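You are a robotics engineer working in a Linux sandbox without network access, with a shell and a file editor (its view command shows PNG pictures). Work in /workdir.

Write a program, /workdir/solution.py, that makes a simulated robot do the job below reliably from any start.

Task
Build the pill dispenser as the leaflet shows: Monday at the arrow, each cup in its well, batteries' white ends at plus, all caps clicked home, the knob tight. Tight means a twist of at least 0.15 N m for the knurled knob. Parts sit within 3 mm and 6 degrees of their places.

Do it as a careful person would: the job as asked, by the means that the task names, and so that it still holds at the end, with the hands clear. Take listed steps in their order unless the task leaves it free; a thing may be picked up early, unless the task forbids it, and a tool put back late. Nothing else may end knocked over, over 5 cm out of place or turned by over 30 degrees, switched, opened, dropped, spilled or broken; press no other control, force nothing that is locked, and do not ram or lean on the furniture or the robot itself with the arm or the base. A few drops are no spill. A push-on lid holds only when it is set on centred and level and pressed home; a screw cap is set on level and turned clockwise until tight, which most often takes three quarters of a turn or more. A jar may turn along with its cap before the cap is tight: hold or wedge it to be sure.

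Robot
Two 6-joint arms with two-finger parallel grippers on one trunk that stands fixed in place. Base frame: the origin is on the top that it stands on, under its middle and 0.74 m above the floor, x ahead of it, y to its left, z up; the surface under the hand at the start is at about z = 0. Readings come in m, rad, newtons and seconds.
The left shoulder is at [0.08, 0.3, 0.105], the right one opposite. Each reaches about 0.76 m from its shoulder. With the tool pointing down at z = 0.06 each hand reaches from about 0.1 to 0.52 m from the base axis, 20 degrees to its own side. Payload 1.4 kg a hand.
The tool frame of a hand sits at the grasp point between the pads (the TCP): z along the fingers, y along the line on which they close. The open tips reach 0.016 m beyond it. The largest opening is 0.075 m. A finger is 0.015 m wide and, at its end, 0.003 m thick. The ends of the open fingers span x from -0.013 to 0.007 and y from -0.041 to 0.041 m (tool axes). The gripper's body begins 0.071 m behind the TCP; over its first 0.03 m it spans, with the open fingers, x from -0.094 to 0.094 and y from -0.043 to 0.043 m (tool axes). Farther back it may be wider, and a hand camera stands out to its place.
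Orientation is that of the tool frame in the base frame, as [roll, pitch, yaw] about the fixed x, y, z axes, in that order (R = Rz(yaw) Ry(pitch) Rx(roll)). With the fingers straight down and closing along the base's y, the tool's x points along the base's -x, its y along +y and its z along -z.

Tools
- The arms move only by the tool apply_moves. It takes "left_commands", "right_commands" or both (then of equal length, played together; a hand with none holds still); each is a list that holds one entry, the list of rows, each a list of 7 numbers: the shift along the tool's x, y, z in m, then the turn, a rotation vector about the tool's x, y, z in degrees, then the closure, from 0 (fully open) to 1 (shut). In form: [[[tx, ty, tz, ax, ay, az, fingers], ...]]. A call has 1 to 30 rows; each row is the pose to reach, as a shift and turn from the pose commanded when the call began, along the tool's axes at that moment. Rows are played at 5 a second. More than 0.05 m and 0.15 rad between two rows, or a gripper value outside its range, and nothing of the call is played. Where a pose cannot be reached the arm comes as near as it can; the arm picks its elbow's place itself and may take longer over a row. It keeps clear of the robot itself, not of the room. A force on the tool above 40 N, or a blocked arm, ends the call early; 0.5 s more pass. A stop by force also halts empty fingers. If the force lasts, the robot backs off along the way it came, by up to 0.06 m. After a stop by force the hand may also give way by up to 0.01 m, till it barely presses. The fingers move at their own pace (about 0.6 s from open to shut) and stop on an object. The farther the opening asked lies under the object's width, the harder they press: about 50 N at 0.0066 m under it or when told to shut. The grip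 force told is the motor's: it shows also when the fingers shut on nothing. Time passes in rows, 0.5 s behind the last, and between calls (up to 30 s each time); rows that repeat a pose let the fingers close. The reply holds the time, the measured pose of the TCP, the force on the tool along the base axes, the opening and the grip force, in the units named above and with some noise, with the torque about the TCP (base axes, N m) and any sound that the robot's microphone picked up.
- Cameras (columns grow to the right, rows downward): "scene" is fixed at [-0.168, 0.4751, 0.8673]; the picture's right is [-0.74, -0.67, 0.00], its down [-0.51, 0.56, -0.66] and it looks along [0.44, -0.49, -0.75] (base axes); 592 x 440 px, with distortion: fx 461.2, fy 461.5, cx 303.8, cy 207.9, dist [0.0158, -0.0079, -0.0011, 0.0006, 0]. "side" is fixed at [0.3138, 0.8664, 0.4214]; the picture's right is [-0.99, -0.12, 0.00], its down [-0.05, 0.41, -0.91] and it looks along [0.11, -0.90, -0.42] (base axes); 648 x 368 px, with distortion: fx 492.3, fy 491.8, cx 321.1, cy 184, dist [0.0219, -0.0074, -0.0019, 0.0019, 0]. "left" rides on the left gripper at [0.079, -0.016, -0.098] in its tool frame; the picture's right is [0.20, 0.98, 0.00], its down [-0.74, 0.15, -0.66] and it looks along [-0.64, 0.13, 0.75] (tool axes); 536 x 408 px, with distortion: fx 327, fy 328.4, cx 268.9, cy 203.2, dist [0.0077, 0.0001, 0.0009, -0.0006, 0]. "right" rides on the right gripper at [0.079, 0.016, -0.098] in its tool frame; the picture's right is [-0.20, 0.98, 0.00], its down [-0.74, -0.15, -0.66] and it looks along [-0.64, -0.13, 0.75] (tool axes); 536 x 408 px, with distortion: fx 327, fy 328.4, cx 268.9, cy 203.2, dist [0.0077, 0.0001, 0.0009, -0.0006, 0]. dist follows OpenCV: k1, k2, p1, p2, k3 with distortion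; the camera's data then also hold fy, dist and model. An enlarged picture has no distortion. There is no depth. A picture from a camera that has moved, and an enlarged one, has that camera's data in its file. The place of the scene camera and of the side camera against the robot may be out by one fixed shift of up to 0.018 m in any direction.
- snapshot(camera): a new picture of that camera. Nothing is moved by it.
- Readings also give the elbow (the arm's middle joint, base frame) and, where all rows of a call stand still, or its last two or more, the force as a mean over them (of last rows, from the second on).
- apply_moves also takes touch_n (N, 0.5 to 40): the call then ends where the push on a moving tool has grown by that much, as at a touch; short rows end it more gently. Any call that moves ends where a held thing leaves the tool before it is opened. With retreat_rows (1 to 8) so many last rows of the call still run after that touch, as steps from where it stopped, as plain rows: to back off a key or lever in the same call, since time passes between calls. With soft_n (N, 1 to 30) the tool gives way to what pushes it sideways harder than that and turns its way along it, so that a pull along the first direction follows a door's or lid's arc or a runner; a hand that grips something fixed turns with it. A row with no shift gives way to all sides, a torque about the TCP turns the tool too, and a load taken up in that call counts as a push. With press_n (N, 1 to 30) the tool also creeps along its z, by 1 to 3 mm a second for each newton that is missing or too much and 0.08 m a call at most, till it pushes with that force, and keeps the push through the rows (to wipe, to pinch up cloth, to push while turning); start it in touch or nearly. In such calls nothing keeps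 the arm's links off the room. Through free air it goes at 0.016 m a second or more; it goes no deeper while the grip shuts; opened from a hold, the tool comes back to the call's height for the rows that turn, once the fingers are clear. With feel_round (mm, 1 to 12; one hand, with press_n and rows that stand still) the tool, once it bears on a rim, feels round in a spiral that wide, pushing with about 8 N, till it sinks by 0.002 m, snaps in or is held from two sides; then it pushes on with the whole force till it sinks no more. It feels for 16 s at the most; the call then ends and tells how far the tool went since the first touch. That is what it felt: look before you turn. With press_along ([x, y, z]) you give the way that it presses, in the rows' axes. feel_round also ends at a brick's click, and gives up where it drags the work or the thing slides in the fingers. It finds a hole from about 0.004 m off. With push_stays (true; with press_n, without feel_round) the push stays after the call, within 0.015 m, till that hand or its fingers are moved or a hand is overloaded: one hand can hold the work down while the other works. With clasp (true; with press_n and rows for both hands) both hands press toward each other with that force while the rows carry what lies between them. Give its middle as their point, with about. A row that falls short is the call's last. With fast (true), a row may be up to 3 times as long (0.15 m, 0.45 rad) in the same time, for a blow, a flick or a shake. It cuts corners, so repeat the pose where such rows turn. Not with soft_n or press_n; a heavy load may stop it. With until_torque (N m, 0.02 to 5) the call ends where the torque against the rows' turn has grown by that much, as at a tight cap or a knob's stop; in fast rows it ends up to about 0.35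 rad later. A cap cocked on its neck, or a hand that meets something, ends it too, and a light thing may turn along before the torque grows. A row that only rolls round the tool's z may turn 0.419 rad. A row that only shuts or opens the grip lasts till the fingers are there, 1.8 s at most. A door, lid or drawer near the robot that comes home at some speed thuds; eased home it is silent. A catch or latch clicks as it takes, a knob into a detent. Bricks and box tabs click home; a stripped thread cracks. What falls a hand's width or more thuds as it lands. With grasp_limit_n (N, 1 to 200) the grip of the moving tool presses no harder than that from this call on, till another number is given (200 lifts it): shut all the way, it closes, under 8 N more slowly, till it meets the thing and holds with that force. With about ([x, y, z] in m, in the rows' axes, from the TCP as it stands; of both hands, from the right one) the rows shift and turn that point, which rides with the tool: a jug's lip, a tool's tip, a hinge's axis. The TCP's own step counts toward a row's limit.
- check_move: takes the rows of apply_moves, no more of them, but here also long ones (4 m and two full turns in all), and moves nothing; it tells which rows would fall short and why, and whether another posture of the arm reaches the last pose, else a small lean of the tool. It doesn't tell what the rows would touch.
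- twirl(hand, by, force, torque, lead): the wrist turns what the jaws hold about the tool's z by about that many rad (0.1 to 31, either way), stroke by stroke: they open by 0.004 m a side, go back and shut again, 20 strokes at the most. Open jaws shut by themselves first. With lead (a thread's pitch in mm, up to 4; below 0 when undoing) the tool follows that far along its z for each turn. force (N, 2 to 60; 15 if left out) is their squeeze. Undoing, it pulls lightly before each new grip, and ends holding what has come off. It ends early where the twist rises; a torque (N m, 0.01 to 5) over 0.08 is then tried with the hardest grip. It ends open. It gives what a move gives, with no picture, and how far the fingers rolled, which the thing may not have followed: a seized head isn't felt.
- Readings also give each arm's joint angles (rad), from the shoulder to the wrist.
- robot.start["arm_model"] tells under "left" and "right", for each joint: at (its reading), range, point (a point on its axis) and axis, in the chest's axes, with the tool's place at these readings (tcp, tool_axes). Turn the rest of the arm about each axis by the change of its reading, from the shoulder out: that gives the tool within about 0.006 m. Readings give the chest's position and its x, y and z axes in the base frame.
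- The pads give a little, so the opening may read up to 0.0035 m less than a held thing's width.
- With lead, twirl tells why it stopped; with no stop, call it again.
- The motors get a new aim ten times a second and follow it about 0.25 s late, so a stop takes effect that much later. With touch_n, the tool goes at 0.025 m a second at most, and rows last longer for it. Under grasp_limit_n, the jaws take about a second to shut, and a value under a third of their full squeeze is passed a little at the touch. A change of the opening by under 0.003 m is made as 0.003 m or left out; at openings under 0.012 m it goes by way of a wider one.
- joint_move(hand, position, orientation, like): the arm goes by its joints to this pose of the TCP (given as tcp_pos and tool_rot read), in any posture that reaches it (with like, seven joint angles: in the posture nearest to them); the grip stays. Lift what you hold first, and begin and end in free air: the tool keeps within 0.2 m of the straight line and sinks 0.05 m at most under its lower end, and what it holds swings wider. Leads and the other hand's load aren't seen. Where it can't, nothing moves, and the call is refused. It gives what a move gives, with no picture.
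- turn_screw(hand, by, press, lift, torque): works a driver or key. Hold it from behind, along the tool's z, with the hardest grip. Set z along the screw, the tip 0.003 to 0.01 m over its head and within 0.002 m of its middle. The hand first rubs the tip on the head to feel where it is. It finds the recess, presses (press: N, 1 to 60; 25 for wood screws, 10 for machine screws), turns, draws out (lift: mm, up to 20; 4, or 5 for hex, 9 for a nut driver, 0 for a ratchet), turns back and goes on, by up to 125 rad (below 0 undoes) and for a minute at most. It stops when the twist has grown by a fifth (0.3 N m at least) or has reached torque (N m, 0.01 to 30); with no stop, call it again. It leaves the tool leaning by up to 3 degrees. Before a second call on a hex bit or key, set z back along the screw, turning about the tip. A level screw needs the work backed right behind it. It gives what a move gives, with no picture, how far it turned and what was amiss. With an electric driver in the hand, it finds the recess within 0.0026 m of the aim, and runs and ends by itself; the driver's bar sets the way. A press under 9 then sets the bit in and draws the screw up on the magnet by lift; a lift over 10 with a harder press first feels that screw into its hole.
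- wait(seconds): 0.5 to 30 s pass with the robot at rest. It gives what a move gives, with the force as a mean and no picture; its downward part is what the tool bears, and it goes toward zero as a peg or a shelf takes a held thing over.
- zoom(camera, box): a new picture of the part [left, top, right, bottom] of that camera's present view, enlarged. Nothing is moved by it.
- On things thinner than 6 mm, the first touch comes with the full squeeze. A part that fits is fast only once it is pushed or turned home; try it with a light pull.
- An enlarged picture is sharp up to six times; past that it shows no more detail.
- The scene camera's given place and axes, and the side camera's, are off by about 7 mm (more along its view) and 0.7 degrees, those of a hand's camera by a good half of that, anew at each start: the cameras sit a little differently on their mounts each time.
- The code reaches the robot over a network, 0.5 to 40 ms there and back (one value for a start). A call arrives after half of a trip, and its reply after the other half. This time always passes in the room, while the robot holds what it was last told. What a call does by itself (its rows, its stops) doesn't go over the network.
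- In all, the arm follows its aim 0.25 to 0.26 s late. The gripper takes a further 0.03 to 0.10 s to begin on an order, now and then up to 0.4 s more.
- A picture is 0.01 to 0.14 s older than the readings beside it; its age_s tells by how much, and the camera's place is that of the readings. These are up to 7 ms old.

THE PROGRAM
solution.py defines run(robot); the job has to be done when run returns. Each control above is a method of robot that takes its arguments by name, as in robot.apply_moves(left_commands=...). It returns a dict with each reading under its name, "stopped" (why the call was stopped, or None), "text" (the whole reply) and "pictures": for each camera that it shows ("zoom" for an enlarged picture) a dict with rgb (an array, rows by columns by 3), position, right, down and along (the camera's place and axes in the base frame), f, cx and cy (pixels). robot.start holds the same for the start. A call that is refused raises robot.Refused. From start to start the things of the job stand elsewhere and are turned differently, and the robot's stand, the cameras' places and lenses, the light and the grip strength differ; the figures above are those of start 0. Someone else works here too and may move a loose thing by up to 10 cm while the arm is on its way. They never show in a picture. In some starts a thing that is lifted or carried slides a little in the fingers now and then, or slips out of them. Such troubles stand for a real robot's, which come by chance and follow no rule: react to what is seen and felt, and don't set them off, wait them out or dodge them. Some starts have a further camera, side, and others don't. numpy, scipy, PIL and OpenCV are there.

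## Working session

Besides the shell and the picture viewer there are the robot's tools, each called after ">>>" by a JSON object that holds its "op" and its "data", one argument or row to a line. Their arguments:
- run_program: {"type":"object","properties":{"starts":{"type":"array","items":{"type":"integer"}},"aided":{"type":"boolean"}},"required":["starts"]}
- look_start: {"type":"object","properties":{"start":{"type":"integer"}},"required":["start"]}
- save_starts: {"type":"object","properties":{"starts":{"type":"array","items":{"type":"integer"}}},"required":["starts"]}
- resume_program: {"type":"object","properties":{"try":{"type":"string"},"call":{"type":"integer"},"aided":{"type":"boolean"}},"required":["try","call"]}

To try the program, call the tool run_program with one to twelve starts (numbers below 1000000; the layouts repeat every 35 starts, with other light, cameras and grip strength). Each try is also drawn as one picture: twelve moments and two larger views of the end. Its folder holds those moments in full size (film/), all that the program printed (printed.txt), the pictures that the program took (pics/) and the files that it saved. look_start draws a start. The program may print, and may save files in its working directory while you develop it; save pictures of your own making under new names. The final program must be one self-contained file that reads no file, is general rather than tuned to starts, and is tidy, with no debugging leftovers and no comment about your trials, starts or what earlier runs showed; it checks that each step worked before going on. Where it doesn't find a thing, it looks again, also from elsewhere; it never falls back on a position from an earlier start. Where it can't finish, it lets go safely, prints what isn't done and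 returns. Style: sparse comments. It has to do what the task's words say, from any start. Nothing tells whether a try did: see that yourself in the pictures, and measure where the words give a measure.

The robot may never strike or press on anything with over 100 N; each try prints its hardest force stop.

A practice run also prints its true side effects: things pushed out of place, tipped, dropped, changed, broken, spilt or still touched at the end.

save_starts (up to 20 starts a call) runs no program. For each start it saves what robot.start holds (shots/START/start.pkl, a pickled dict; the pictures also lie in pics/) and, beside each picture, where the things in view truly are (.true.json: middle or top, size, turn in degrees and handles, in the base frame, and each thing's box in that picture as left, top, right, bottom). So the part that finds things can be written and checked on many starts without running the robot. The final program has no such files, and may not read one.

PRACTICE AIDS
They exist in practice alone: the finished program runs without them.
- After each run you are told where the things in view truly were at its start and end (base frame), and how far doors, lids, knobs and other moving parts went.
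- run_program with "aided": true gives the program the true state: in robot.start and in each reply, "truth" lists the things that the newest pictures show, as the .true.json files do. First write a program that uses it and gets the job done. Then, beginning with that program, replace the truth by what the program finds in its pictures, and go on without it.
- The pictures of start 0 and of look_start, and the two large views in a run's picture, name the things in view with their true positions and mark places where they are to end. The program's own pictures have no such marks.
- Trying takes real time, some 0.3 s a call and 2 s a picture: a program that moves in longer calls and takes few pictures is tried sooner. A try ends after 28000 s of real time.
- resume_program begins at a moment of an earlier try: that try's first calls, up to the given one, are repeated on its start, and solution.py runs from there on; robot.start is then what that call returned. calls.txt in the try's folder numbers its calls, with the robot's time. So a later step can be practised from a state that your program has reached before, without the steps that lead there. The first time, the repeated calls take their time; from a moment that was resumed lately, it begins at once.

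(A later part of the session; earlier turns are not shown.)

View /workdir/v/a.png

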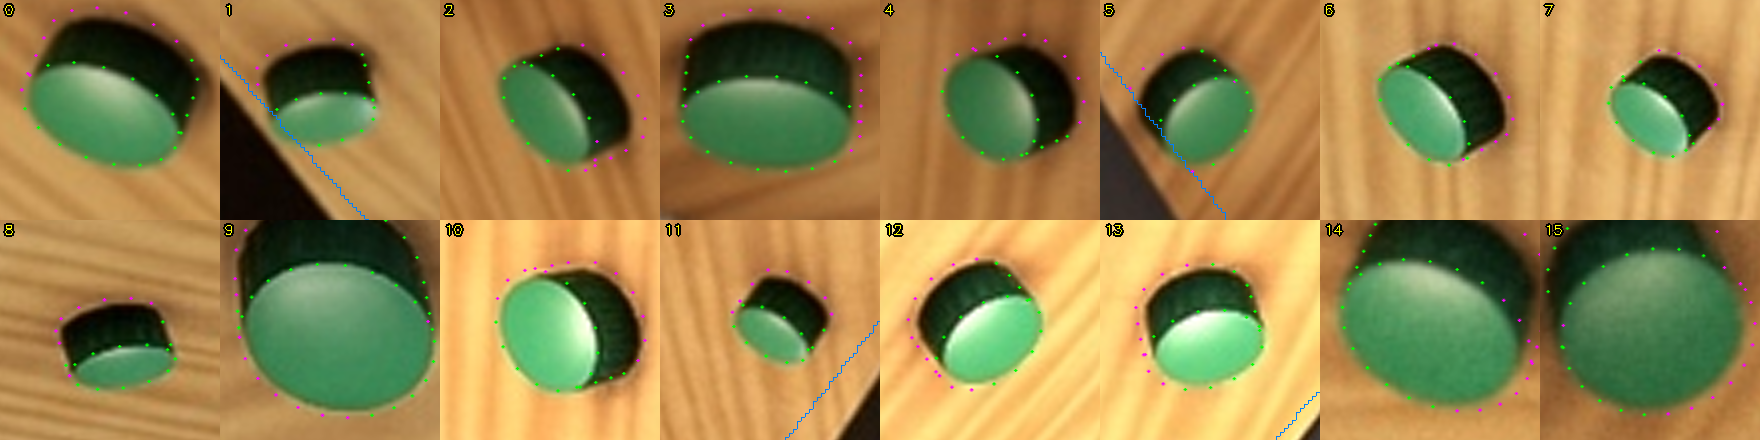

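```bash
cd /workdir && ls src dev && wc -l src/*.py && cat src/10_geom.py src/20_solids.py src/30_parts.py
```

```text
dev:
Pbase.pkl
armerr.pkl
ba0.py
base0.py
basemodel.py
baseviews.pkl
benches.pkl
benches.py
build.sh
e1.py
e2.py
e3.py
e4.py
fake.py
hooks.py
k0.py
lay.py
lib.py
mont.py
pack.py
plan_test.py
src_old
t.py
t1.py
t2.py
trace.py
truthmap.py
util.py
vdata.py
x1.py
x2.py
x3.py
x4.py
x5.py
x6.py
x7.py
x8.py

src:
10_geom.py
20_solids.py
30_parts.py
40_vision.py
50_arm.py
60_plan.py
70_watch.py
75_search.py
80_job.py
  110 src/10_geom.py
  151 src/20_solids.py
  148 src/30_parts.py
  239 src/40_vision.py
  220 src/50_arm.py
  228 src/60_plan.py
  105 src/70_watch.py
   58 src/75_search.py
  118 src/80_job.py
 1377 total
"""Builds the weekly pill dispenser in the order of its leaflet.

Every part has a small solid model. The hand cameras fit these models to the edges in their pictures, so that a held
part is steered against its seat as one camera sees both, whatever the error of the arm's own readings.
"""
import copy
import itertools
from functools import partial
from operator import itemgetter

import cv2
import numpy as np
from scipy.optimize import least_squares
from scipy.sparse.csgraph import shortest_path
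from scipy.spatial import ConvexHull
from scipy.spatial.transform import Rotation

MM, DEG = 0.001, np.pi / 180
EYE = np.eye(3)
UP = np.array([0.0, 0.0, 1.0])
first = itemgetter(0)


class Trouble(Exception):
    """A step did not go as meant."""


# ---------------------------------------------------------------- geometry (on single poses or stacks of them)

def about_axis(axis, angle):
    R, i, j = np.zeros(np.shape(angle) + (3, 3)), (axis + 1) % 3, (axis + 2) % 3
    R[..., axis, axis] = 1
    R[..., i, i] = R[..., j, j] = np.cos(angle)
    R[..., j, i], R[..., i, j] = np.sin(angle), -np.sin(angle)
    return R


rx, ry, rz = (partial(about_axis, axis) for axis in range(3))


def vector(*parts):
    return np.stack(np.broadcast_arrays(*parts), -1).astype(float)


def frame(R=EYE, p=(0, 0, 0)):
    T = np.zeros(np.broadcast_shapes(np.shape(R)[:-2], np.shape(p)[:-1]) + (4, 4))
    T[..., :3, :3], T[..., :3, 3], T[..., 3, 3] = R, p, 1
    return T


def shift(x=0.0, y=0.0, z=0.0):
    return frame(EYE, vector(x, y, z))


def flat(x, y, yaw=0.0, z=0.0):
    return frame(rz(yaw), vector(x, y, z))


def inv(T):
    R = T[..., :3, :3].swapaxes(-1, -2)
    return frame(R, -(R @ T[..., :3, 3:])[..., 0])


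def apply(T, points):
    stacked = T.ndim > 2 and np.ndim(points) > 1
    return points @ T[..., :3, :3].swapaxes(-1, -2) + (T[..., None, :3, 3] if stacked else T[..., :3, 3])


def norm(v):
    return np.sqrt(np.square(v).sum(-1))


def unit(v):
    return v / np.maximum(norm(v), 1e-12)[..., None]


def wrap(angle, period=2 * np.pi):
    return (angle + period / 2) % period - period / 2


def yaw_of(T):
    return np.arctan2(T[..., 1, 0] - T[..., 0, 1], T[..., 0, 0] + T[..., 1, 1])


def lean_of(T):
    return np.arccos(np.clip(T[..., 2, 2], -1, 1))


def levelled(T, z=0.0):
    return flat(T[0, 3], T[1, 3], yaw_of(T), z)


def nudged(T, step):
    """T after a shift step[:3] and a turn step[3:] about its origin, both in the outer axes."""
    return frame(Rotation.from_rotvec(step[..., 3:]).as_matrix() @ T[..., :3, :3], T[..., :3, 3] + step[..., :3])


def between(A, B):
    """The step that nudges A onto B."""
    turn = Rotation.from_matrix(B[..., :3, :3] @ A[..., :3, :3].swapaxes(-1, -2)).as_rotvec()
    return np.concatenate([B[..., :3, 3] - A[..., :3, 3], turn], -1)


def leeway(T, pivot, mm, degrees):
    """The covariance of a pose T that may shift along, and turn about, the axes of `pivot` by so much."""
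    R, lever = pivot[:3, :3], np.cross(EYE, pivot[:3, 3] - T[:3, 3])
    modes = np.block([[R, lever @ R], [0 * R, R]]) * np.r_[np.multiply(mm, MM), np.multiply(degrees, DEG)]
    return modes @ modes.T


# ---------------------------------------------------------------- solids

class Solid:
    """A convex prism, a cylinder or a tube along the z of its own frame, sized in mm. Without a colour it is clear."""

    def __init__(self, z, colour, outline=None, radius=0.0, bore=0.0, at=(0, 0), R=EYE, fillet=0.0, edges='sfc'):
        self.z = np.array(z, float) * MM
        self.colour = None if colour is None else np.array(colour, float)
        self.radius, self.bore, self.fillet = radius * MM, bore * MM, fillet * MM
        self.T = frame(R, np.r_[at, 0][:3] * MM)
        self.edges = edges  # which to look for: s silhouettes, f the foot's rim, c creases
        self.outline = None if outline is None else np.array(outline, float) * MM
        if outline is not None:
            self.sides = np.roll(self.outline, -1, 0) - self.outline
            self.normals = np.c_[unit(self.sides)[:, ::-1] * [1, -1], np.zeros(len(outline))]
            self.offsets = (self.normals[:, :2] * self.outline).sum(1)
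        ring = self.radius * rz(np.arange(16) * np.pi / 8)[:, :2, 0] if outline is None else self.outline
        self.corners = np.concatenate([np.c_[ring, np.full(len(ring), height)] for height in self.z])
        self.reach = norm(ring).max()

    def distance(self, points):
        if self.outline is None:
            out = norm(points[..., :2])
            aside = np.maximum(out - self.radius, self.bore - out) if self.bore else out - self.radius
        else:
            aside = (points @ self.normals.T - self.offsets).max(-1)
        above = np.maximum(points[..., 2] - self.z[1], self.z[0] - points[..., 2])
        return np.where((aside > 0) & (above > 0), np.hypot(aside, above), np.maximum(aside, above))

    def hit(self, eye, rays):
        """Where rays enter the solid (inf if never), and whether they enter by an end face."""
        with np.errstate(divide='ignore', invalid='ignore'):
            a, b = (self.z[:, None] - eye[2]) / rays[:, 2]
            face, leave = np.minimum(a, b), np.maximum(a, b)
            if self.outline is None:
                near, far = self.crossing(eye, rays, self.radius)
            else:
                slope = rays @ self.normals.T
                t = (self.offsets - self.normals @ eye) / slope
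                near, far = np.where(slope < 0, t, -np.inf).max(1), np.where(slope >= 0, t, np.inf).min(1)
            enter = np.maximum(face, near)
            if self.bore:
                near, exit_ = self.crossing(eye, rays, self.bore)
                enter = np.where((near < enter) & (enter < exit_), exit_, enter)
            return np.where((enter < np.minimum(leave, far)) & (enter > 0), enter, np.inf), enter == face

    @staticmethod
    def crossing(eye, rays, radius):
        a, b = (rays[:, :2] ** 2).sum(1), rays[:, :2] @ eye[:2]
        root = np.sqrt(b * b - a * (eye[:2] @ eye[:2] - radius ** 2))
        return (-b - root) / a, (-b + root) / a

    def rims(self, eye, spacing):
        """Points on the edges that face the eye: as if sharp, as rounded, and their directions."""
        pieces = []

        def add(points, along, one, other):
            pieces.append(np.stack(np.broadcast_arrays(points, along, one, other)))

        def line(a, b, one, other):
            n = int(norm(b - a) / spacing + 0.6)
            add(a + (np.arange(n)[:, None] + 0.5) / max(n, 1) * (b - a), unit(b - a), one, other)

        if self.outline is None:
            for radius, sign in ((self.radius, 1), (self.bore, -1)):
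                n = max(int(2 * np.pi * radius / spacing), 8) if radius else 0
                a = (np.arange(n) + 0.3) * 2 * np.pi / max(n, 1)
                out = np.c_[np.cos(a), np.sin(a), 0 * a]
                for z, end in zip(self.z, (-UP, UP)):
                    add(out * radius + UP * z, np.cross(UP, out), end, out * sign)
        else:
            for k, (corner, side) in enumerate(zip(self.outline, self.sides)):
                for z, end in zip(self.z, (-UP, UP)):
                    line(np.r_[corner, z], np.r_[corner + side, z], end, self.normals[k])
                line(np.r_[corner, self.z[0]], np.r_[corner, self.z[1]], self.normals[k - 1], self.normals[k])
        sharp, along, one, other = np.concatenate(pieces, 1)
        facing = ((eye - sharp) * one).sum(1) > 0, ((eye - sharp) * other).sum(1) > 0
        crease = facing[0] & facing[1]
        wanted = np.where(one[:, 2] < 0, 'f' in self.edges, 's' in self.edges)
        keep = (facing[0] != facing[1]) & wanted | crease & ('c' in self.edges) & (along[:, 2] == 0)
        outward = unit(np.cross(along, eye - sharp))
        outward *= np.sign((outward * (one + other)).sum(1))[:, None]
        outward[crease] = unit(one + other)[crease]
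        found = [np.stack([sharp, sharp + self.fillet * (outward - one - other), along])[:, keep]]
        if self.outline is None and 's' in self.edges and norm(eye[:2]) > self.radius:
            pieces.clear()
            for sign in (-1, 1):
                a = np.arctan2(eye[1], eye[0]) + sign * np.arccos(self.radius / norm(eye[:2]))
                foot = self.radius * np.array([np.cos(a), np.sin(a), 0])
                line(foot + UP * (self.z[0] + self.fillet), foot + UP * (self.z[1] - self.fillet), UP, UP)
            found.append(np.concatenate(pieces, 1)[[0, 0, 1]])
        return np.concatenate(found, 1)


class Dome(Solid):
    """The upper half of an ellipsoid that stands on z[0]."""

    def to_ball(self, eye):
        scale = np.array([self.radius, self.radius, np.ptp(self.z)])
        return (eye - UP * self.z[0]) / scale, scale

    def hit(self, eye, rays):
        eye, scale = self.to_ball(eye)
        a, b = ((rays / scale) ** 2).sum(1), rays / scale @ eye
        with np.errstate(invalid='ignore'):
            enter = (-b - np.sqrt(b * b - a * (eye @ eye - 1))) / a
            return np.where(enter > 0, enter, np.inf), enter < 0

    def rims(self, eye, spacing):
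        eye, scale = self.to_ball(eye)
        across = unit(np.cross(eye, [0.6, 0.8, 0.0]))
        a = np.arange(0, 2 * np.pi, spacing / self.radius)[:, None]
        out = np.cos(a) * across + np.sin(a) * np.cross(unit(eye), across)
        points = (eye / (eye @ eye) + out * np.sqrt(max(1 - 1 / (eye @ eye), 0))) * scale + UP * self.z[0]
        return np.stack([points, points, unit(np.cross(eye, out) * scale)])[:, points[:, 2] > self.z[0]]


def box(x, y, z, colour, **more):
    a, b = (x[1] - x[0]) / 2, (y[1] - y[0]) / 2
    return Solid(z, colour, [(-a, -b), (a, -b), (a, b), (-a, b)], at=(np.mean(x), np.mean(y)), **more)


def block(at, size, z, colour, **more):
    return box(at[0] + np.array([-0.5, 0.5]) * size[0], at[1] + np.array([-0.5, 0.5]) * size[1], z, colour, **more)


def disc(radius, z, colour, **more):
    return Solid(z, colour, radius=radius, **more)


def placed(solids, T):
    copies = [copy.copy(solid) for solid in solids]
    for solid in copies:
        solid.T = T @ solid.T
    return copies


def distance_to(solids, points, limit):
    """How far each point is from the nearest solid, up to a limit."""
    shape, points = points.shape[:-1], points.reshape(-1, 3)
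    least = np.full(len(points), float(limit))
    x, y, z = np.ascontiguousarray(points.T)
    for solid in solids:
        corners = apply(solid.T, solid.corners)
        low, high = corners.min(0) - limit, corners.max(0) + limit
        near = np.flatnonzero((z < high[2]) & (y > low[1]) & (y < high[1]) & (x > low[0]) & (x < high[0]))
        if len(near):
            least[near] = np.minimum(least[near], solid.distance((points[near] - solid.T[:3, 3]) @ solid.T[:3, :3]))
    return least.reshape(shape)


# ---------------------------------------------------------------- the parts (mm, from the middle of each one's foot)

WOOD, WHITE, GREY, DARK, BLACK = (170, 115, 62), (235, 232, 222), (78, 78, 80), (50, 46, 44), (0, 0, 0)
RED, GREEN, BLUE, ORANGE = (220, 45, 38), (52, 110, 64), (40, 92, 113), (214, 89, 12)
SILVER, STONE, PILLS = (205, 205, 200), (145, 140, 133), (215, 200, 185)
DAYS = {'Monday': (225, 56, 38), 'Tuesday': (228, 133, 35), 'Wednesday': (205, 168, 22), 'Thursday': (75, 180, 65),
        'Friday': (45, 156, 144), 'Saturday': (40, 68, 150), 'Sunday': (150, 70, 163)}
WELLS = {day: rz(2 * np.pi * k / 7)[:2, 0] * -56.1 for k, day in enumerate(DAYS)}
DECK = 28


def base_model():
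    top = lambda height: (DECK, DECK + height)
    solids = [disc(92, (0, DECK), WHITE, fillet=3, edges='s'),
              box((-172, 0), (-77.8, 77.8), (0, DECK), WHITE, fillet=3, edges='s'),
              box((-161, -111), (9.6, 62.4), top(2.1), DARK, edges='sf'),
              box((-165.4, -148.6), (-64.9, -15.1), top(0.2), (180, 188, 140)),
              Solid(top(0.2), RED, [(-106.5, -9), (-117.9, 1.7), (-117.9, -19.7)]),
              box((-125.7, -117.9), (-12.7, -5.3), top(0.2), RED),
              disc(10.3, top(6.1), GREY, at=(-122, -50), edges='sf'),
              disc(2.7, top(12.9), WHITE, at=(-122, -50), fillet=2, edges='s'),
              disc(19.9, top(1.4), (120, 118, 115), edges='sf'),
              block((0, 0), (13.8, 13.8), top(19.2), GREY, edges='sf'),
              disc(4, (DECK, 85), (205, 195, 175), edges=''),
              disc(4, (85, 99.5), GREY, fillet=1, edges='s')]
    solids += [block((-136, y), (50, 2.5), top(14.5), GREY, edges='sf') for y in (8.4, 63.6)]
    solids += [block((-95.1, y), (11.7, 5.7), top(7.1), GREY, edges='sf') for y in (-13.8, 13.8)]
    solids += [block((x, y), (2.8, 5.5), top(9.1), (110, 105, 102), edges='s')
               for x in (-159.6, -141.4, -130.6, -112.4) for y in (17, 55)]
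    return solids


def wheel_model():
    solids = [disc(80, (0, 4.2), WHITE, edges='s'), disc(15.2, (4.2, 30), WHITE, edges='s'),
              block((0, 0), (14.8, 14.8), (29.9, 30.05), DARK, edges='sf')]
    return solids + [disc(18.7, (4.2, 13.2), DAYS[day], bore=16.6, at=at, edges='sf') for day, at in WELLS.items()]


def cover_model():
    solids = [disc(87, (41.3, 44.8), SILVER, bore=85.3, fillet=0.6, edges='sf'),
              disc(87, (0, 3.7), SILVER, bore=85.3, fillet=0.6, edges='sf'),
              disc(14.7, (42, 58), WHITE, fillet=0.4, edges='sc'), disc(4.7, (57.9, 58.05), (120, 110, 100), edges='sf'),
              box((-99.5, -86.5), (-9.5, 9.5), (0, 6.2), RED, edges='sf'), disc(86.5, (0, 44.5), None, edges='')]
    for s in (-19.65, 19.65):
        solids += [block((-55.8, s), (41.6, 2.3), (44.5, 48.3), WHITE, edges='s'),
                   block((-55.8 + s, 0), (2.3, 37), (44.5, 48.3), WHITE, edges='s')]
    return solids


def finger_model(gap):
    """The faces of the fingers that the hand's camera sees, in the tool frame."""
    solids, inner = [], gap / MM / 2
    back = ry(-2.6 * DEG) @ np.array([[0, 0, 1], [1, 0, 0], [0, 1, 0]])
    for s in (1, -1):
        solids.append(Solid(sorted((-s * inner, -s * (inner + 1))), BLACK, [(5.1, 16), (-5, 16), (-35.4, -25), (7.3, -25)],
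                            R=rx(np.pi / 2), edges='sf'))
        for (z0, t0), (z1, t1) in (((0, 3.2), (-27.7, 7.2)), ((-27.7, 7.2), (-56, 17.7))):
            outline = [(s * inner, z0), (s * inner, z1), (s * (inner + t1), z1), (s * (inner + t0), z0)][::s]
            solids.append(Solid((-1, 0), BLACK, outline, at=(5.1, 0, 16), R=back, edges='sf'))
    return solids


LEAFLET = [Solid((-213.4, 213.4), WHITE, [(0, 2.7), (190, 0), (156, 264)], R=rx(np.pi / 2), edges='sf')]
BENCH = LEAFLET + [box((205, 400), (-900, 1500), (0, 900), None), box((-520, 400), (-900, -550), (0, 900), None),
                   box((-180, 0), (503, 660), (0, 45), None), disc(58, (0, 40), None, at=(-270, 575)),
                   box((-350, 0), (645, 1500), (0, 70), None), box((-10, 400), (645, 1500), (0, 300), None)]
MOUNTINGS = [disc(62, (0, 70), None, at=(-10, 0)), disc(32, (0, 900), None, at=(-10, 0))]
MOUNTINGS += [solid for y in (-300, 300) for solid in (block((60, y), (76, 204), (0, 4), None),
                                                       disc(48, (0, 145), None, at=(60, y)))]


class Part:
    """A thing of the job, with how it is gripped and where it belongs.

    width, tip, squeeze: the grip's width, the fingertips' height on the part and the grip's force.
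    ways: the number of yaws that the grip may have (0: any); turns: the same for the part in its seat.
    seat: its place on its host; entry: how far above that it first meets the host;
    proud: how far above it the part may come to rest before it is pushed or screwed home.
    patch: the colour, radius and middle of a round patch by which it is spotted.
    """

    def __init__(self, name, solids, patch, width=0.0, tip=0.0, squeeze=25.0, ways=0, turns=0, host=None, seat=(0, 0, 0),
                 entry=0.0, proud=0.0, snaps=False):
        self.name, self.solids, self.host, self.snaps = name, solids, host, snaps
        self.patch = patch[0], patch[1] * MM, np.multiply(patch[2], MM)
        self.width, self.tip, self.squeeze, self.ways, self.turns = width * MM, tip * MM, squeeze, ways, turns
        self.seat, self.entry, self.proud = shift(*np.multiply(seat, MM)), entry * MM, proud * MM
        self.corners = np.concatenate([apply(solid.T, solid.corners) for solid in solids])
        self.radius, self.height = norm(self.corners[:, :2]).max(), self.corners[:, 2].max()
        self.balls = self.filling()
        self.place = None  # its pose on the table, or on its host once it is home
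        self.home = False

    @property
    def pose(self):
        return self.host.pose @ self.place if self.home else self.place

    def filling(self):
        """Balls (x, y, z, radius) that fill the part, for keeping it clear of things."""
        sides = ConvexHull(self.corners[:, :2]).equations
        r = min(max(self.height / 2, 5 * MM), 14 * MM)
        a = np.arange(-8, 9) * 1.3 * r
        balls = vector(*np.meshgrid(a, a, np.unique([r, max(self.height - r, r)])), r).reshape(-1, 4)
        return balls[(balls[:, :2] @ sides[:, :2].T + sides[:, 2]).max(1) < -0.3 * r]

    def hull(self, T, margin):
        return apply(T, np.concatenate([self.corners + step for step in np.r_[EYE, -EYE] * margin]))


def washer_stand():
    solids = [block((0, 0), (40.6, 40.6), (0, 3.7), DARK, edges='sf'), disc(6, (3.7, 12), DARK, edges=''),
              disc(13, (12, 14), GREY, edges='')]
    return Part('washer stand', solids, (DARK, 23, (0, 0, 4)), turns=4)


def leaflet_steps():
    """The base and the parts in the leaflet's order."""
    base = Part('base', base_model(), (WHITE, 100, (-30, 0, DECK)), turns=1)
    lying = dict(R=rx(np.pi / 2), at=(0, 0, 7), fillet=0.4, edges='sf')
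    cell = [disc(7, (-25, 8.7), BLUE, **lying), disc(7, (8.7, 23.8), WHITE, **lying)]
    lens = [disc(14.5, (0, 14), ORANGE, edges='sf'), Dome((14, 24.5), ORANGE, radius=14.3)]
    hatch = [block((0, 0), (56.4, 64), (0, 20.5), STONE, fillet=0.3, edges='sfc')]
    parts = [Part('battery', cell, (BLUE, 12, (0, 8, 8)), 14, 2, 30, ways=2, turns=1, host=base, seat=(x, 36, DECK + 2.1),
                  entry=12.4, proud=5, snaps=True) for x in (-121.5, -150.5)]
    wheel = Part('cup wheel', wheel_model(), (WHITE, 80, (0, 0, 6)), 30.4, 12, 30, turns=1, host=base,
                 seat=(0, 0, DECK + 1.4), entry=17.8)
    parts += [Part('alarm lens', lens, (ORANGE, 16, (0, 0, 12)), 29, 3.5, host=base, seat=(-122, -50, DECK), entry=7,
                   proud=1, snaps=True),
              Part('battery hatch', hatch, (STONE, 36, (0, 0, 14)), 56.4, 6, ways=2, turns=2, host=base,
                   seat=(-136, 36, DECK), entry=16, proud=3, snaps=True), wheel]
    for day in ('Wednesday', 'Tuesday', 'Monday', 'Sunday', 'Saturday', 'Friday', 'Thursday'):
        cup = [disc(15, (23, 32), DAYS[day], fillet=0.7, edges='sf'), disc(15, (0, 23), PILLS, fillet=1.5, edges='sf')]
        parts.append(Part(day + ' cup', cup, (DAYS[day], 16, (0, 0, 29)), 30, 16, 14, host=wheel, seat=(*WELLS[day], 4.2),
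                          entry=9))
    cover = Part('cover', cover_model(), (WHITE, 16, (0, 0, 54)), 29.4, 46.5, 35, turns=1, host=base, seat=(0, 0, DECK),
                 entry=29.5)
    lid = [block((0, 0), (42, 42), (6, 8.8), GREEN, fillet=0.4, edges='sc'), block((0, 0), (36, 36), (0, 6), GREEN, edges=''),
           block((0, 0), (13.4, 13.4), (8.8, 23), GREEN, fillet=1, edges='s')]
    parts += [cover,
              Part('washer', [disc(13, (0, 2), SILVER, bore=5, edges='sf')], (SILVER, 13, (0, 0, 2)), 26, -2, 14, host=base,
                   seat=(0, 0, DECK + 58), entry=13.5, proud=2),
              Part('knob', [disc(17, (0, 19.5), GREEN, fillet=0.3, edges='sfc')], (GREEN, 18, (0, 0, 12)), 34, 5, host=base,
                   seat=(0, 0, DECK + 60), entry=11.5, proud=11.5),
              Part('window lid', lid, (GREEN, 24, (0, 0, 10)), 13.4, 11, 30, ways=4, turns=4, host=cover,
                   seat=(-55.8, 0, 42.3), entry=6, proud=3, snaps=True)]
    return base, parts
```

```bash
cd /workdir && cat src/40_vision.py
```

```text
# ---------------------------------------------------------------- fitting models to pictures

TONES = np.array([[0.2, 0.2, 0.2], [0.71, -0.71, 0.0], [0.41, 0.41, -0.82]])


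def tones(rgb):
    """Log colour, with brightness played down so that shadows matter little."""
    return (np.log(np.asarray(rgb, np.float32) + 22) @ TONES.T).astype(np.float32)


class Camera:
    """A pinhole camera at the pose T."""

    def __init__(self, picture, T):
        self.f, self.centre, self.T = picture['f'], np.array([picture['cx'], picture['cy']]), T
        self.size = np.array(picture['rgb'].shape[1::-1])

    @property
    def eye(self):
        return self.T[:3, 3]

    def depth(self, points):
        return (points - self.eye) @ self.T[:3, 2]

    def pixel(self, points):
        c = (points - self.eye) @ self.T[:3, :3]
        return self.f * c[..., :2] / np.maximum(c[..., 2:], 1e-3) + self.centre

    def rays(self, pixels):
        xy = (pixels - self.centre) / self.f
        return np.concatenate([xy, np.ones_like(xy[..., :1])], -1) @ self.T[:3, :3].T

    def ground(self, pixels, z=0.0):
        rays = self.rays(pixels)
        return self.eye + rays * ((z - self.eye[2]) / np.minimum(rays[..., 2], -1e-3))[..., None]


def camera_of(picture):
    return frame(np.c_[picture['right'], picture['down'], picture['along']], picture['position'])


class View(Camera):
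    """An undistorted picture; `hidden` marks what the robot itself covers in it."""

    def __init__(self, picture, T=None):
        super().__init__(picture, camera_of(picture) if T is None else T)
        self.picture, self.rgb = picture, picture['rgb']
        self.tones = cv2.GaussianBlur(tones(self.rgb), (0, 0), 0.7)
        self.hidden = np.zeros(self.rgb.shape[:2], np.uint8)

    def hide(self, points, margin):
        hull = cv2.convexHull(np.clip(self.pixel(points), -9000, 9000).round().astype(np.int32))
        cv2.fillConvexPoly(self.hidden, hull, 1)
        cv2.polylines(self.hidden, [hull], True, 1, int(2 * margin * self.f / max(self.depth(points).max(), 0.1)) + 1)

    def shows(self, pixels, border=3):
        inside = ((pixels >= border) & (pixels <= self.size - 1 - border)).all(-1)
        at = np.clip(pixels, 0, self.size - 1).astype(int)
        return inside & (self.hidden[at[..., 1], at[..., 0]] == 0)

    def sample(self, image, pixels):
        pixels = np.asarray(pixels, np.float32)
        return cv2.remap(image, pixels[..., 0], pixels[..., 1], cv2.INTER_LINEAR, borderMode=cv2.BORDER_REPLICATE)


def cast(scene, eye, rays):
    """Depth, number of the solid and shaded colour that each ray meets first."""
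    depth, which = np.full(len(rays), np.inf), np.full(len(rays), -1)
    colour = np.tile(np.array(WOOD, float), (len(rays), 1))
    heading = unit(rays)
    for k, solid in enumerate(scene):
        T = solid.T
        middle = T[:3, 3] + T[:3, 2] * solid.z.mean() - eye
        bound = solid.reach ** 2 + np.ptp(solid.z) ** 2 / 4
        near = np.flatnonzero(middle @ middle - (heading @ middle) ** 2 < bound)
        if len(near) and solid.colour is not None:
            t, end = solid.hit((eye - T[:3, 3]) @ T[:3, :3], rays[near] @ T[:3, :3])
            first = t < depth[near]
            near, upright = near[first], abs(T[2, 2]) > 0.7
            depth[near], which[near] = t[first], k
            colour[near] = solid.colour * np.where(end[first] == upright, 1.0, 0.62)[:, None]
    return depth, which, colour


class Edges:
    """The visible edge points of a model at a pose, each with the colour step expected across it."""

    def __init__(self, view, solids, T, around=(), spacing=6.0, border=3):
        scene = placed(solids, T)
        pieces, owner = [np.zeros((3, 0, 3))], []
        for k, solid in enumerate(scene):
            S = solid.T
            distance = view.depth(S[:3, 3] + S[:3, 2] * solid.z.mean())
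            if solid.edges and distance > 0.03:
                rims = solid.rims(apply(inv(S), view.eye), spacing * distance / view.f) @ S[:3, :3].T
                rims[:2] += S[:3, 3]
                pieces.append(rims)
                owner += [k] * rims.shape[1]
        sharp, points, along = np.concatenate(pieces, 1)
        pixels = view.pixel(points)
        index = np.flatnonzero(view.shows(pixels, border) & (view.depth(points) > 0.03))
        sharp, owner, pixels = sharp[index], np.array(owner, int)[index], pixels[index]
        normals = unit(view.pixel(points[index] + along[index] * 1e-4) - pixels)[:, ::-1] * [1, -1]
        distance = view.depth(sharp)
        aside = normals * (0.2 * MM * view.f / distance)[:, None]
        rays = view.rays(np.r_[view.pixel(sharp) + aside, view.pixel(sharp) - aside])
        depth, which, colour = (np.stack(np.split(a, 2)) for a in cast(scene + list(around), view.eye, rays))
        step = tones(colour[0]) - tones(colour[1])
        curve = np.sqrt(0.5 * MM * np.array([solid.radius for solid in solids]))[owner]
        free = depth > distance - 1.5 * MM - curve * (which == owner)
        keep = (which == owner).any(0) & free.all(0) & (norm(step) > 0.12)
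        self.index, self.owner, self.pixels, self.normals = index[keep], owner[keep], pixels[keep], normals[keep]
        self.local = apply(inv(T), points[self.index])
        self.contrast, self.tint = norm(step[keep]), unit(step[keep])
        self.view = view

    def __len__(self):
        return len(self.index)

    def measure(self, reach):
        """Offsets (px) and strengths (0 to 1) of the likeliest edges along each normal."""
        view, steps = self.view, np.arange(-reach - 2, reach + 3)
        line = self.pixels[:, None] + steps[None, :, None] * self.normals[:, None]
        along = self.normals[:, None, ::-1] * [1.5, -1.5]
        profile = sum(view.sample(view.tones, line + k * along) for k in (-1.5, -0.5, 0.5, 1.5)) / 4
        change = profile[:, 2:] - profile[:, :-2]
        size = norm(change)
        agree = np.clip((change * self.tint[:, None]).sum(2) / (size + 1e-6), 0, 1)[:, 1:-1]
        before, here, after = size[:, :-2], size[:, 1:-1], size[:, 2:]
        peak = (here > before) & (here >= after) & view.shows(line[:, 2:-2], 1)
        light = 1 - 22 * np.exp(-profile[:, 2:-2, 0] / 0.6)
        clear = (here / (0.13 * self.contrast[:, None] * light ** 2 + 0.04)) ** 4
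        strength = clear / (1 + clear) * (0.15 + 0.85 * agree ** 1.5) * peak
        offset = steps[2:-2] + np.clip(0.5 * (before - after) / np.minimum(before - 2 * here + after, -1e-6), -1, 1)
        best = np.argsort(-strength, 1)[:, :4]
        self.offsets, self.strengths = np.take_along_axis(offset, best, 1), np.take_along_axis(strength, best, 1)

    def misses(self, T, blur):
        """At pose T: how far the picture's edges lie off (px), how much each counts, and the slopes by a step of T."""
        view, points = self.view, apply(T, self.local)
        moved = ((view.pixel(points) - self.pixels) * self.normals).sum(1)
        off = self.offsets - moved[:, None]
        weight = self.strengths * np.exp(-0.5 * (off / blur) ** 2)
        total = weight.sum(1)
        c = (points - view.eye) @ view.T[:3, :3]
        slope = np.c_[self.normals, -(self.normals * c[:, :2]).sum(1) / c[:, 2]] * view.f / c[:, 2:] @ view.T[:3, :3].T
        return ((weight * off).sum(1) / (total + 1e-9), np.minimum(total, 1),
                np.c_[slope, np.cross(points - T[:3, 3], slope)])


class Fit:
    """A model's pose as fitted to one or more views; `doubt` is the covariance of the guess."""

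    def __init__(self, views, solids, guess, doubt, around=(), reach=8, start=None):
        prior = np.linalg.inv(doubt)
        T = guess if start is None else start
        self.T, self.score, self.count, self.doubt, self.edges = T, 0.0, 0, doubt, []
        for blurs in ((reach * 0.7, reach * 0.5, reach * 0.35, reach * 0.25), (2.0, 1.6, 1.2, 1.0, 0.9, 0.9)):
            edges = [e for e in (Edges(view, solids, T, around) for view in views) if len(e)]
            if sum(map(len, edges)) < 6:
                return
            for e in edges:
                e.measure(int(np.ceil(blurs[0] * 1.5)) + 1)
            for blur in blurs:
                for _ in range(2):
                    miss, weight, slope = map(np.concatenate, zip(*(e.misses(T, max(blur, 1.0)) for e in edges)))
                    scaled = slope.T * weight / (4 + blur ** 2)
                    info = scaled @ slope + prior
                    T = nudged(T, np.linalg.solve(info, scaled @ miss + prior @ between(T, guess)))
        self.T, self.doubt, self.edges = T, np.linalg.inv(info), edges
        self.weight = np.concatenate([e.misses(T, 1.5)[1] for e in edges])
        self.owner = np.concatenate([e.owner for e in edges])
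        self.score, self.count = self.weight.mean(), len(self.weight)


def slide(view, solids, poses, reach, around=(), keep=1):
    """Slides each pose across the picture by up to `reach` (m); returns the best as (score, pose)."""
    middle = poses[0][:3, 3] + poses[0][:3, 2] * solids[0].z[1]
    scale = view.f / max(view.depth(middle), 0.05)
    shrink = int(np.clip(max(scale * 1.2 * MM, scale * reach / 36), 1, 8) + 0.5)
    n = int(np.ceil(scale * reach / shrink))
    height, width = view.size[::-1] // shrink
    small = cv2.resize(view.tones[:height * shrink, :width * shrink], (width, height), interpolation=cv2.INTER_AREA)
    small = cv2.GaussianBlur(small, (0, 0), 0.8)
    rise = np.concatenate([cv2.Sobel(small, -1, 1, 0, scale=0.25), cv2.Sobel(small, -1, 0, 1, scale=0.25)], 2)
    rise[view.hidden[:height * shrink:shrink, :width * shrink:shrink] > 0] = 0
    rise = np.pad(rise, ((n + 1, n + 1), (n + 1, n + 1), (0, 0)))
    busy = 1 / (np.sqrt((rise ** 2).sum(2)) + 1e-4)
    far = np.hypot(*np.mgrid[-n:n + 1, -n:n + 1]) / (n + 1)
    results = []
    for T in poses:
        edges = Edges(view, solids, T, around, spacing=max(4.0, 2.5 * shrink))
        if len(edges) < 6:
            continue
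        chosen = np.unique(np.linspace(0, len(edges) - 1, 160).astype(int))
        votes = np.zeros((2 * n + 1, 2 * n + 1), np.float32)
        filters = (edges.normals[:, :, None] * edges.tint[:, None]).reshape(-1, 6).astype(np.float32)
        for k in chosen:
            u, v = np.round((edges.pixels[k] + 0.5) / shrink + 0.5).astype(int)
            window = np.s_[v:v + 2 * n + 1, u:u + 2 * n + 1]
            along = np.maximum(rise[window] @ filters[k], 0)
            votes += np.minimum(along / (0.3 * edges.contrast[k]), 1) * (along * busy[window]) ** 2
        votes *= (1 - 0.15 * far ** 2) / len(chosen)
        v, u = np.unravel_index(votes.argmax(), votes.shape)
        centre = apply(T, edges.local).mean(0)
        target = view.ground(view.pixel(centre) + (np.array([u, v]) - n) * shrink, centre[2])
        results.append((float(votes.max()), shift(*(target - centre)) @ T))
    return sorted(results, key=lambda r: -r[0])[:keep]


def likeness(view, points, colour):
    """How near the picture's colour at these points is to that colour, from 0 to 1."""
    off = (view.sample(view.tones, view.pixel(points)) - tones(colour)) * [0.5, 1, 1]
    return np.exp(-(off ** 2).sum(-1) / 0.3 ** 2)


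def hue_match(view, patch, T):
    """How well the hue of a coloured patch is borne out, from 0 to 1."""
    colour, radius, middle = patch
    points = apply(T, middle + rz(np.arange(40) * 2.4)[:, :, 0] * np.linspace(0.2, 0.8, 40)[:, None] * radius)
    seen, wanted = view.sample(view.tones, view.pixel(points)[None])[0, :, 1:] @ [1, 1j], tones(colour)[1:] @ [1, 1j]
    strongest = seen[np.argsort(-abs(seen - 0.2 - 0.4j))[:16]].mean()
    return np.exp(-(np.angle(strongest / wanted) / (20 * DEG)) ** 2) if abs(wanted) > 0.3 else 1.0


def patches(view, patch, count):
    """The places over the table where the picture shows a patch of that colour and size, the likeliest first."""
    colour, radius, middle = patch
    step = radius / 4
    grid = vector(*np.meshgrid(np.arange(-0.08, 0.72, step), np.arange(-0.96, 0.96, step)), middle[2])
    away = view.eye - grid
    seen = view.shows(view.pixel(grid)) & (view.depth(grid) > 0.05) & (away[..., 2] > 0.45 * norm(away))
    like, ring = likeness(view, grid, colour) * seen, np.hypot(*np.mgrid[-7:8, -7:8])
    inner, outer = (cv2.filter2D(like, -1, mask / mask.sum()) for mask in (ring <= 3.7, abs(ring - 6.2) < 1))
    contrast = inner - outer
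    peak = (contrast > 0.12) & (contrast == cv2.dilate(contrast, np.ones((9, 9))))
    return grid[peak][np.argsort(-contrast[peak])[:count]]
```

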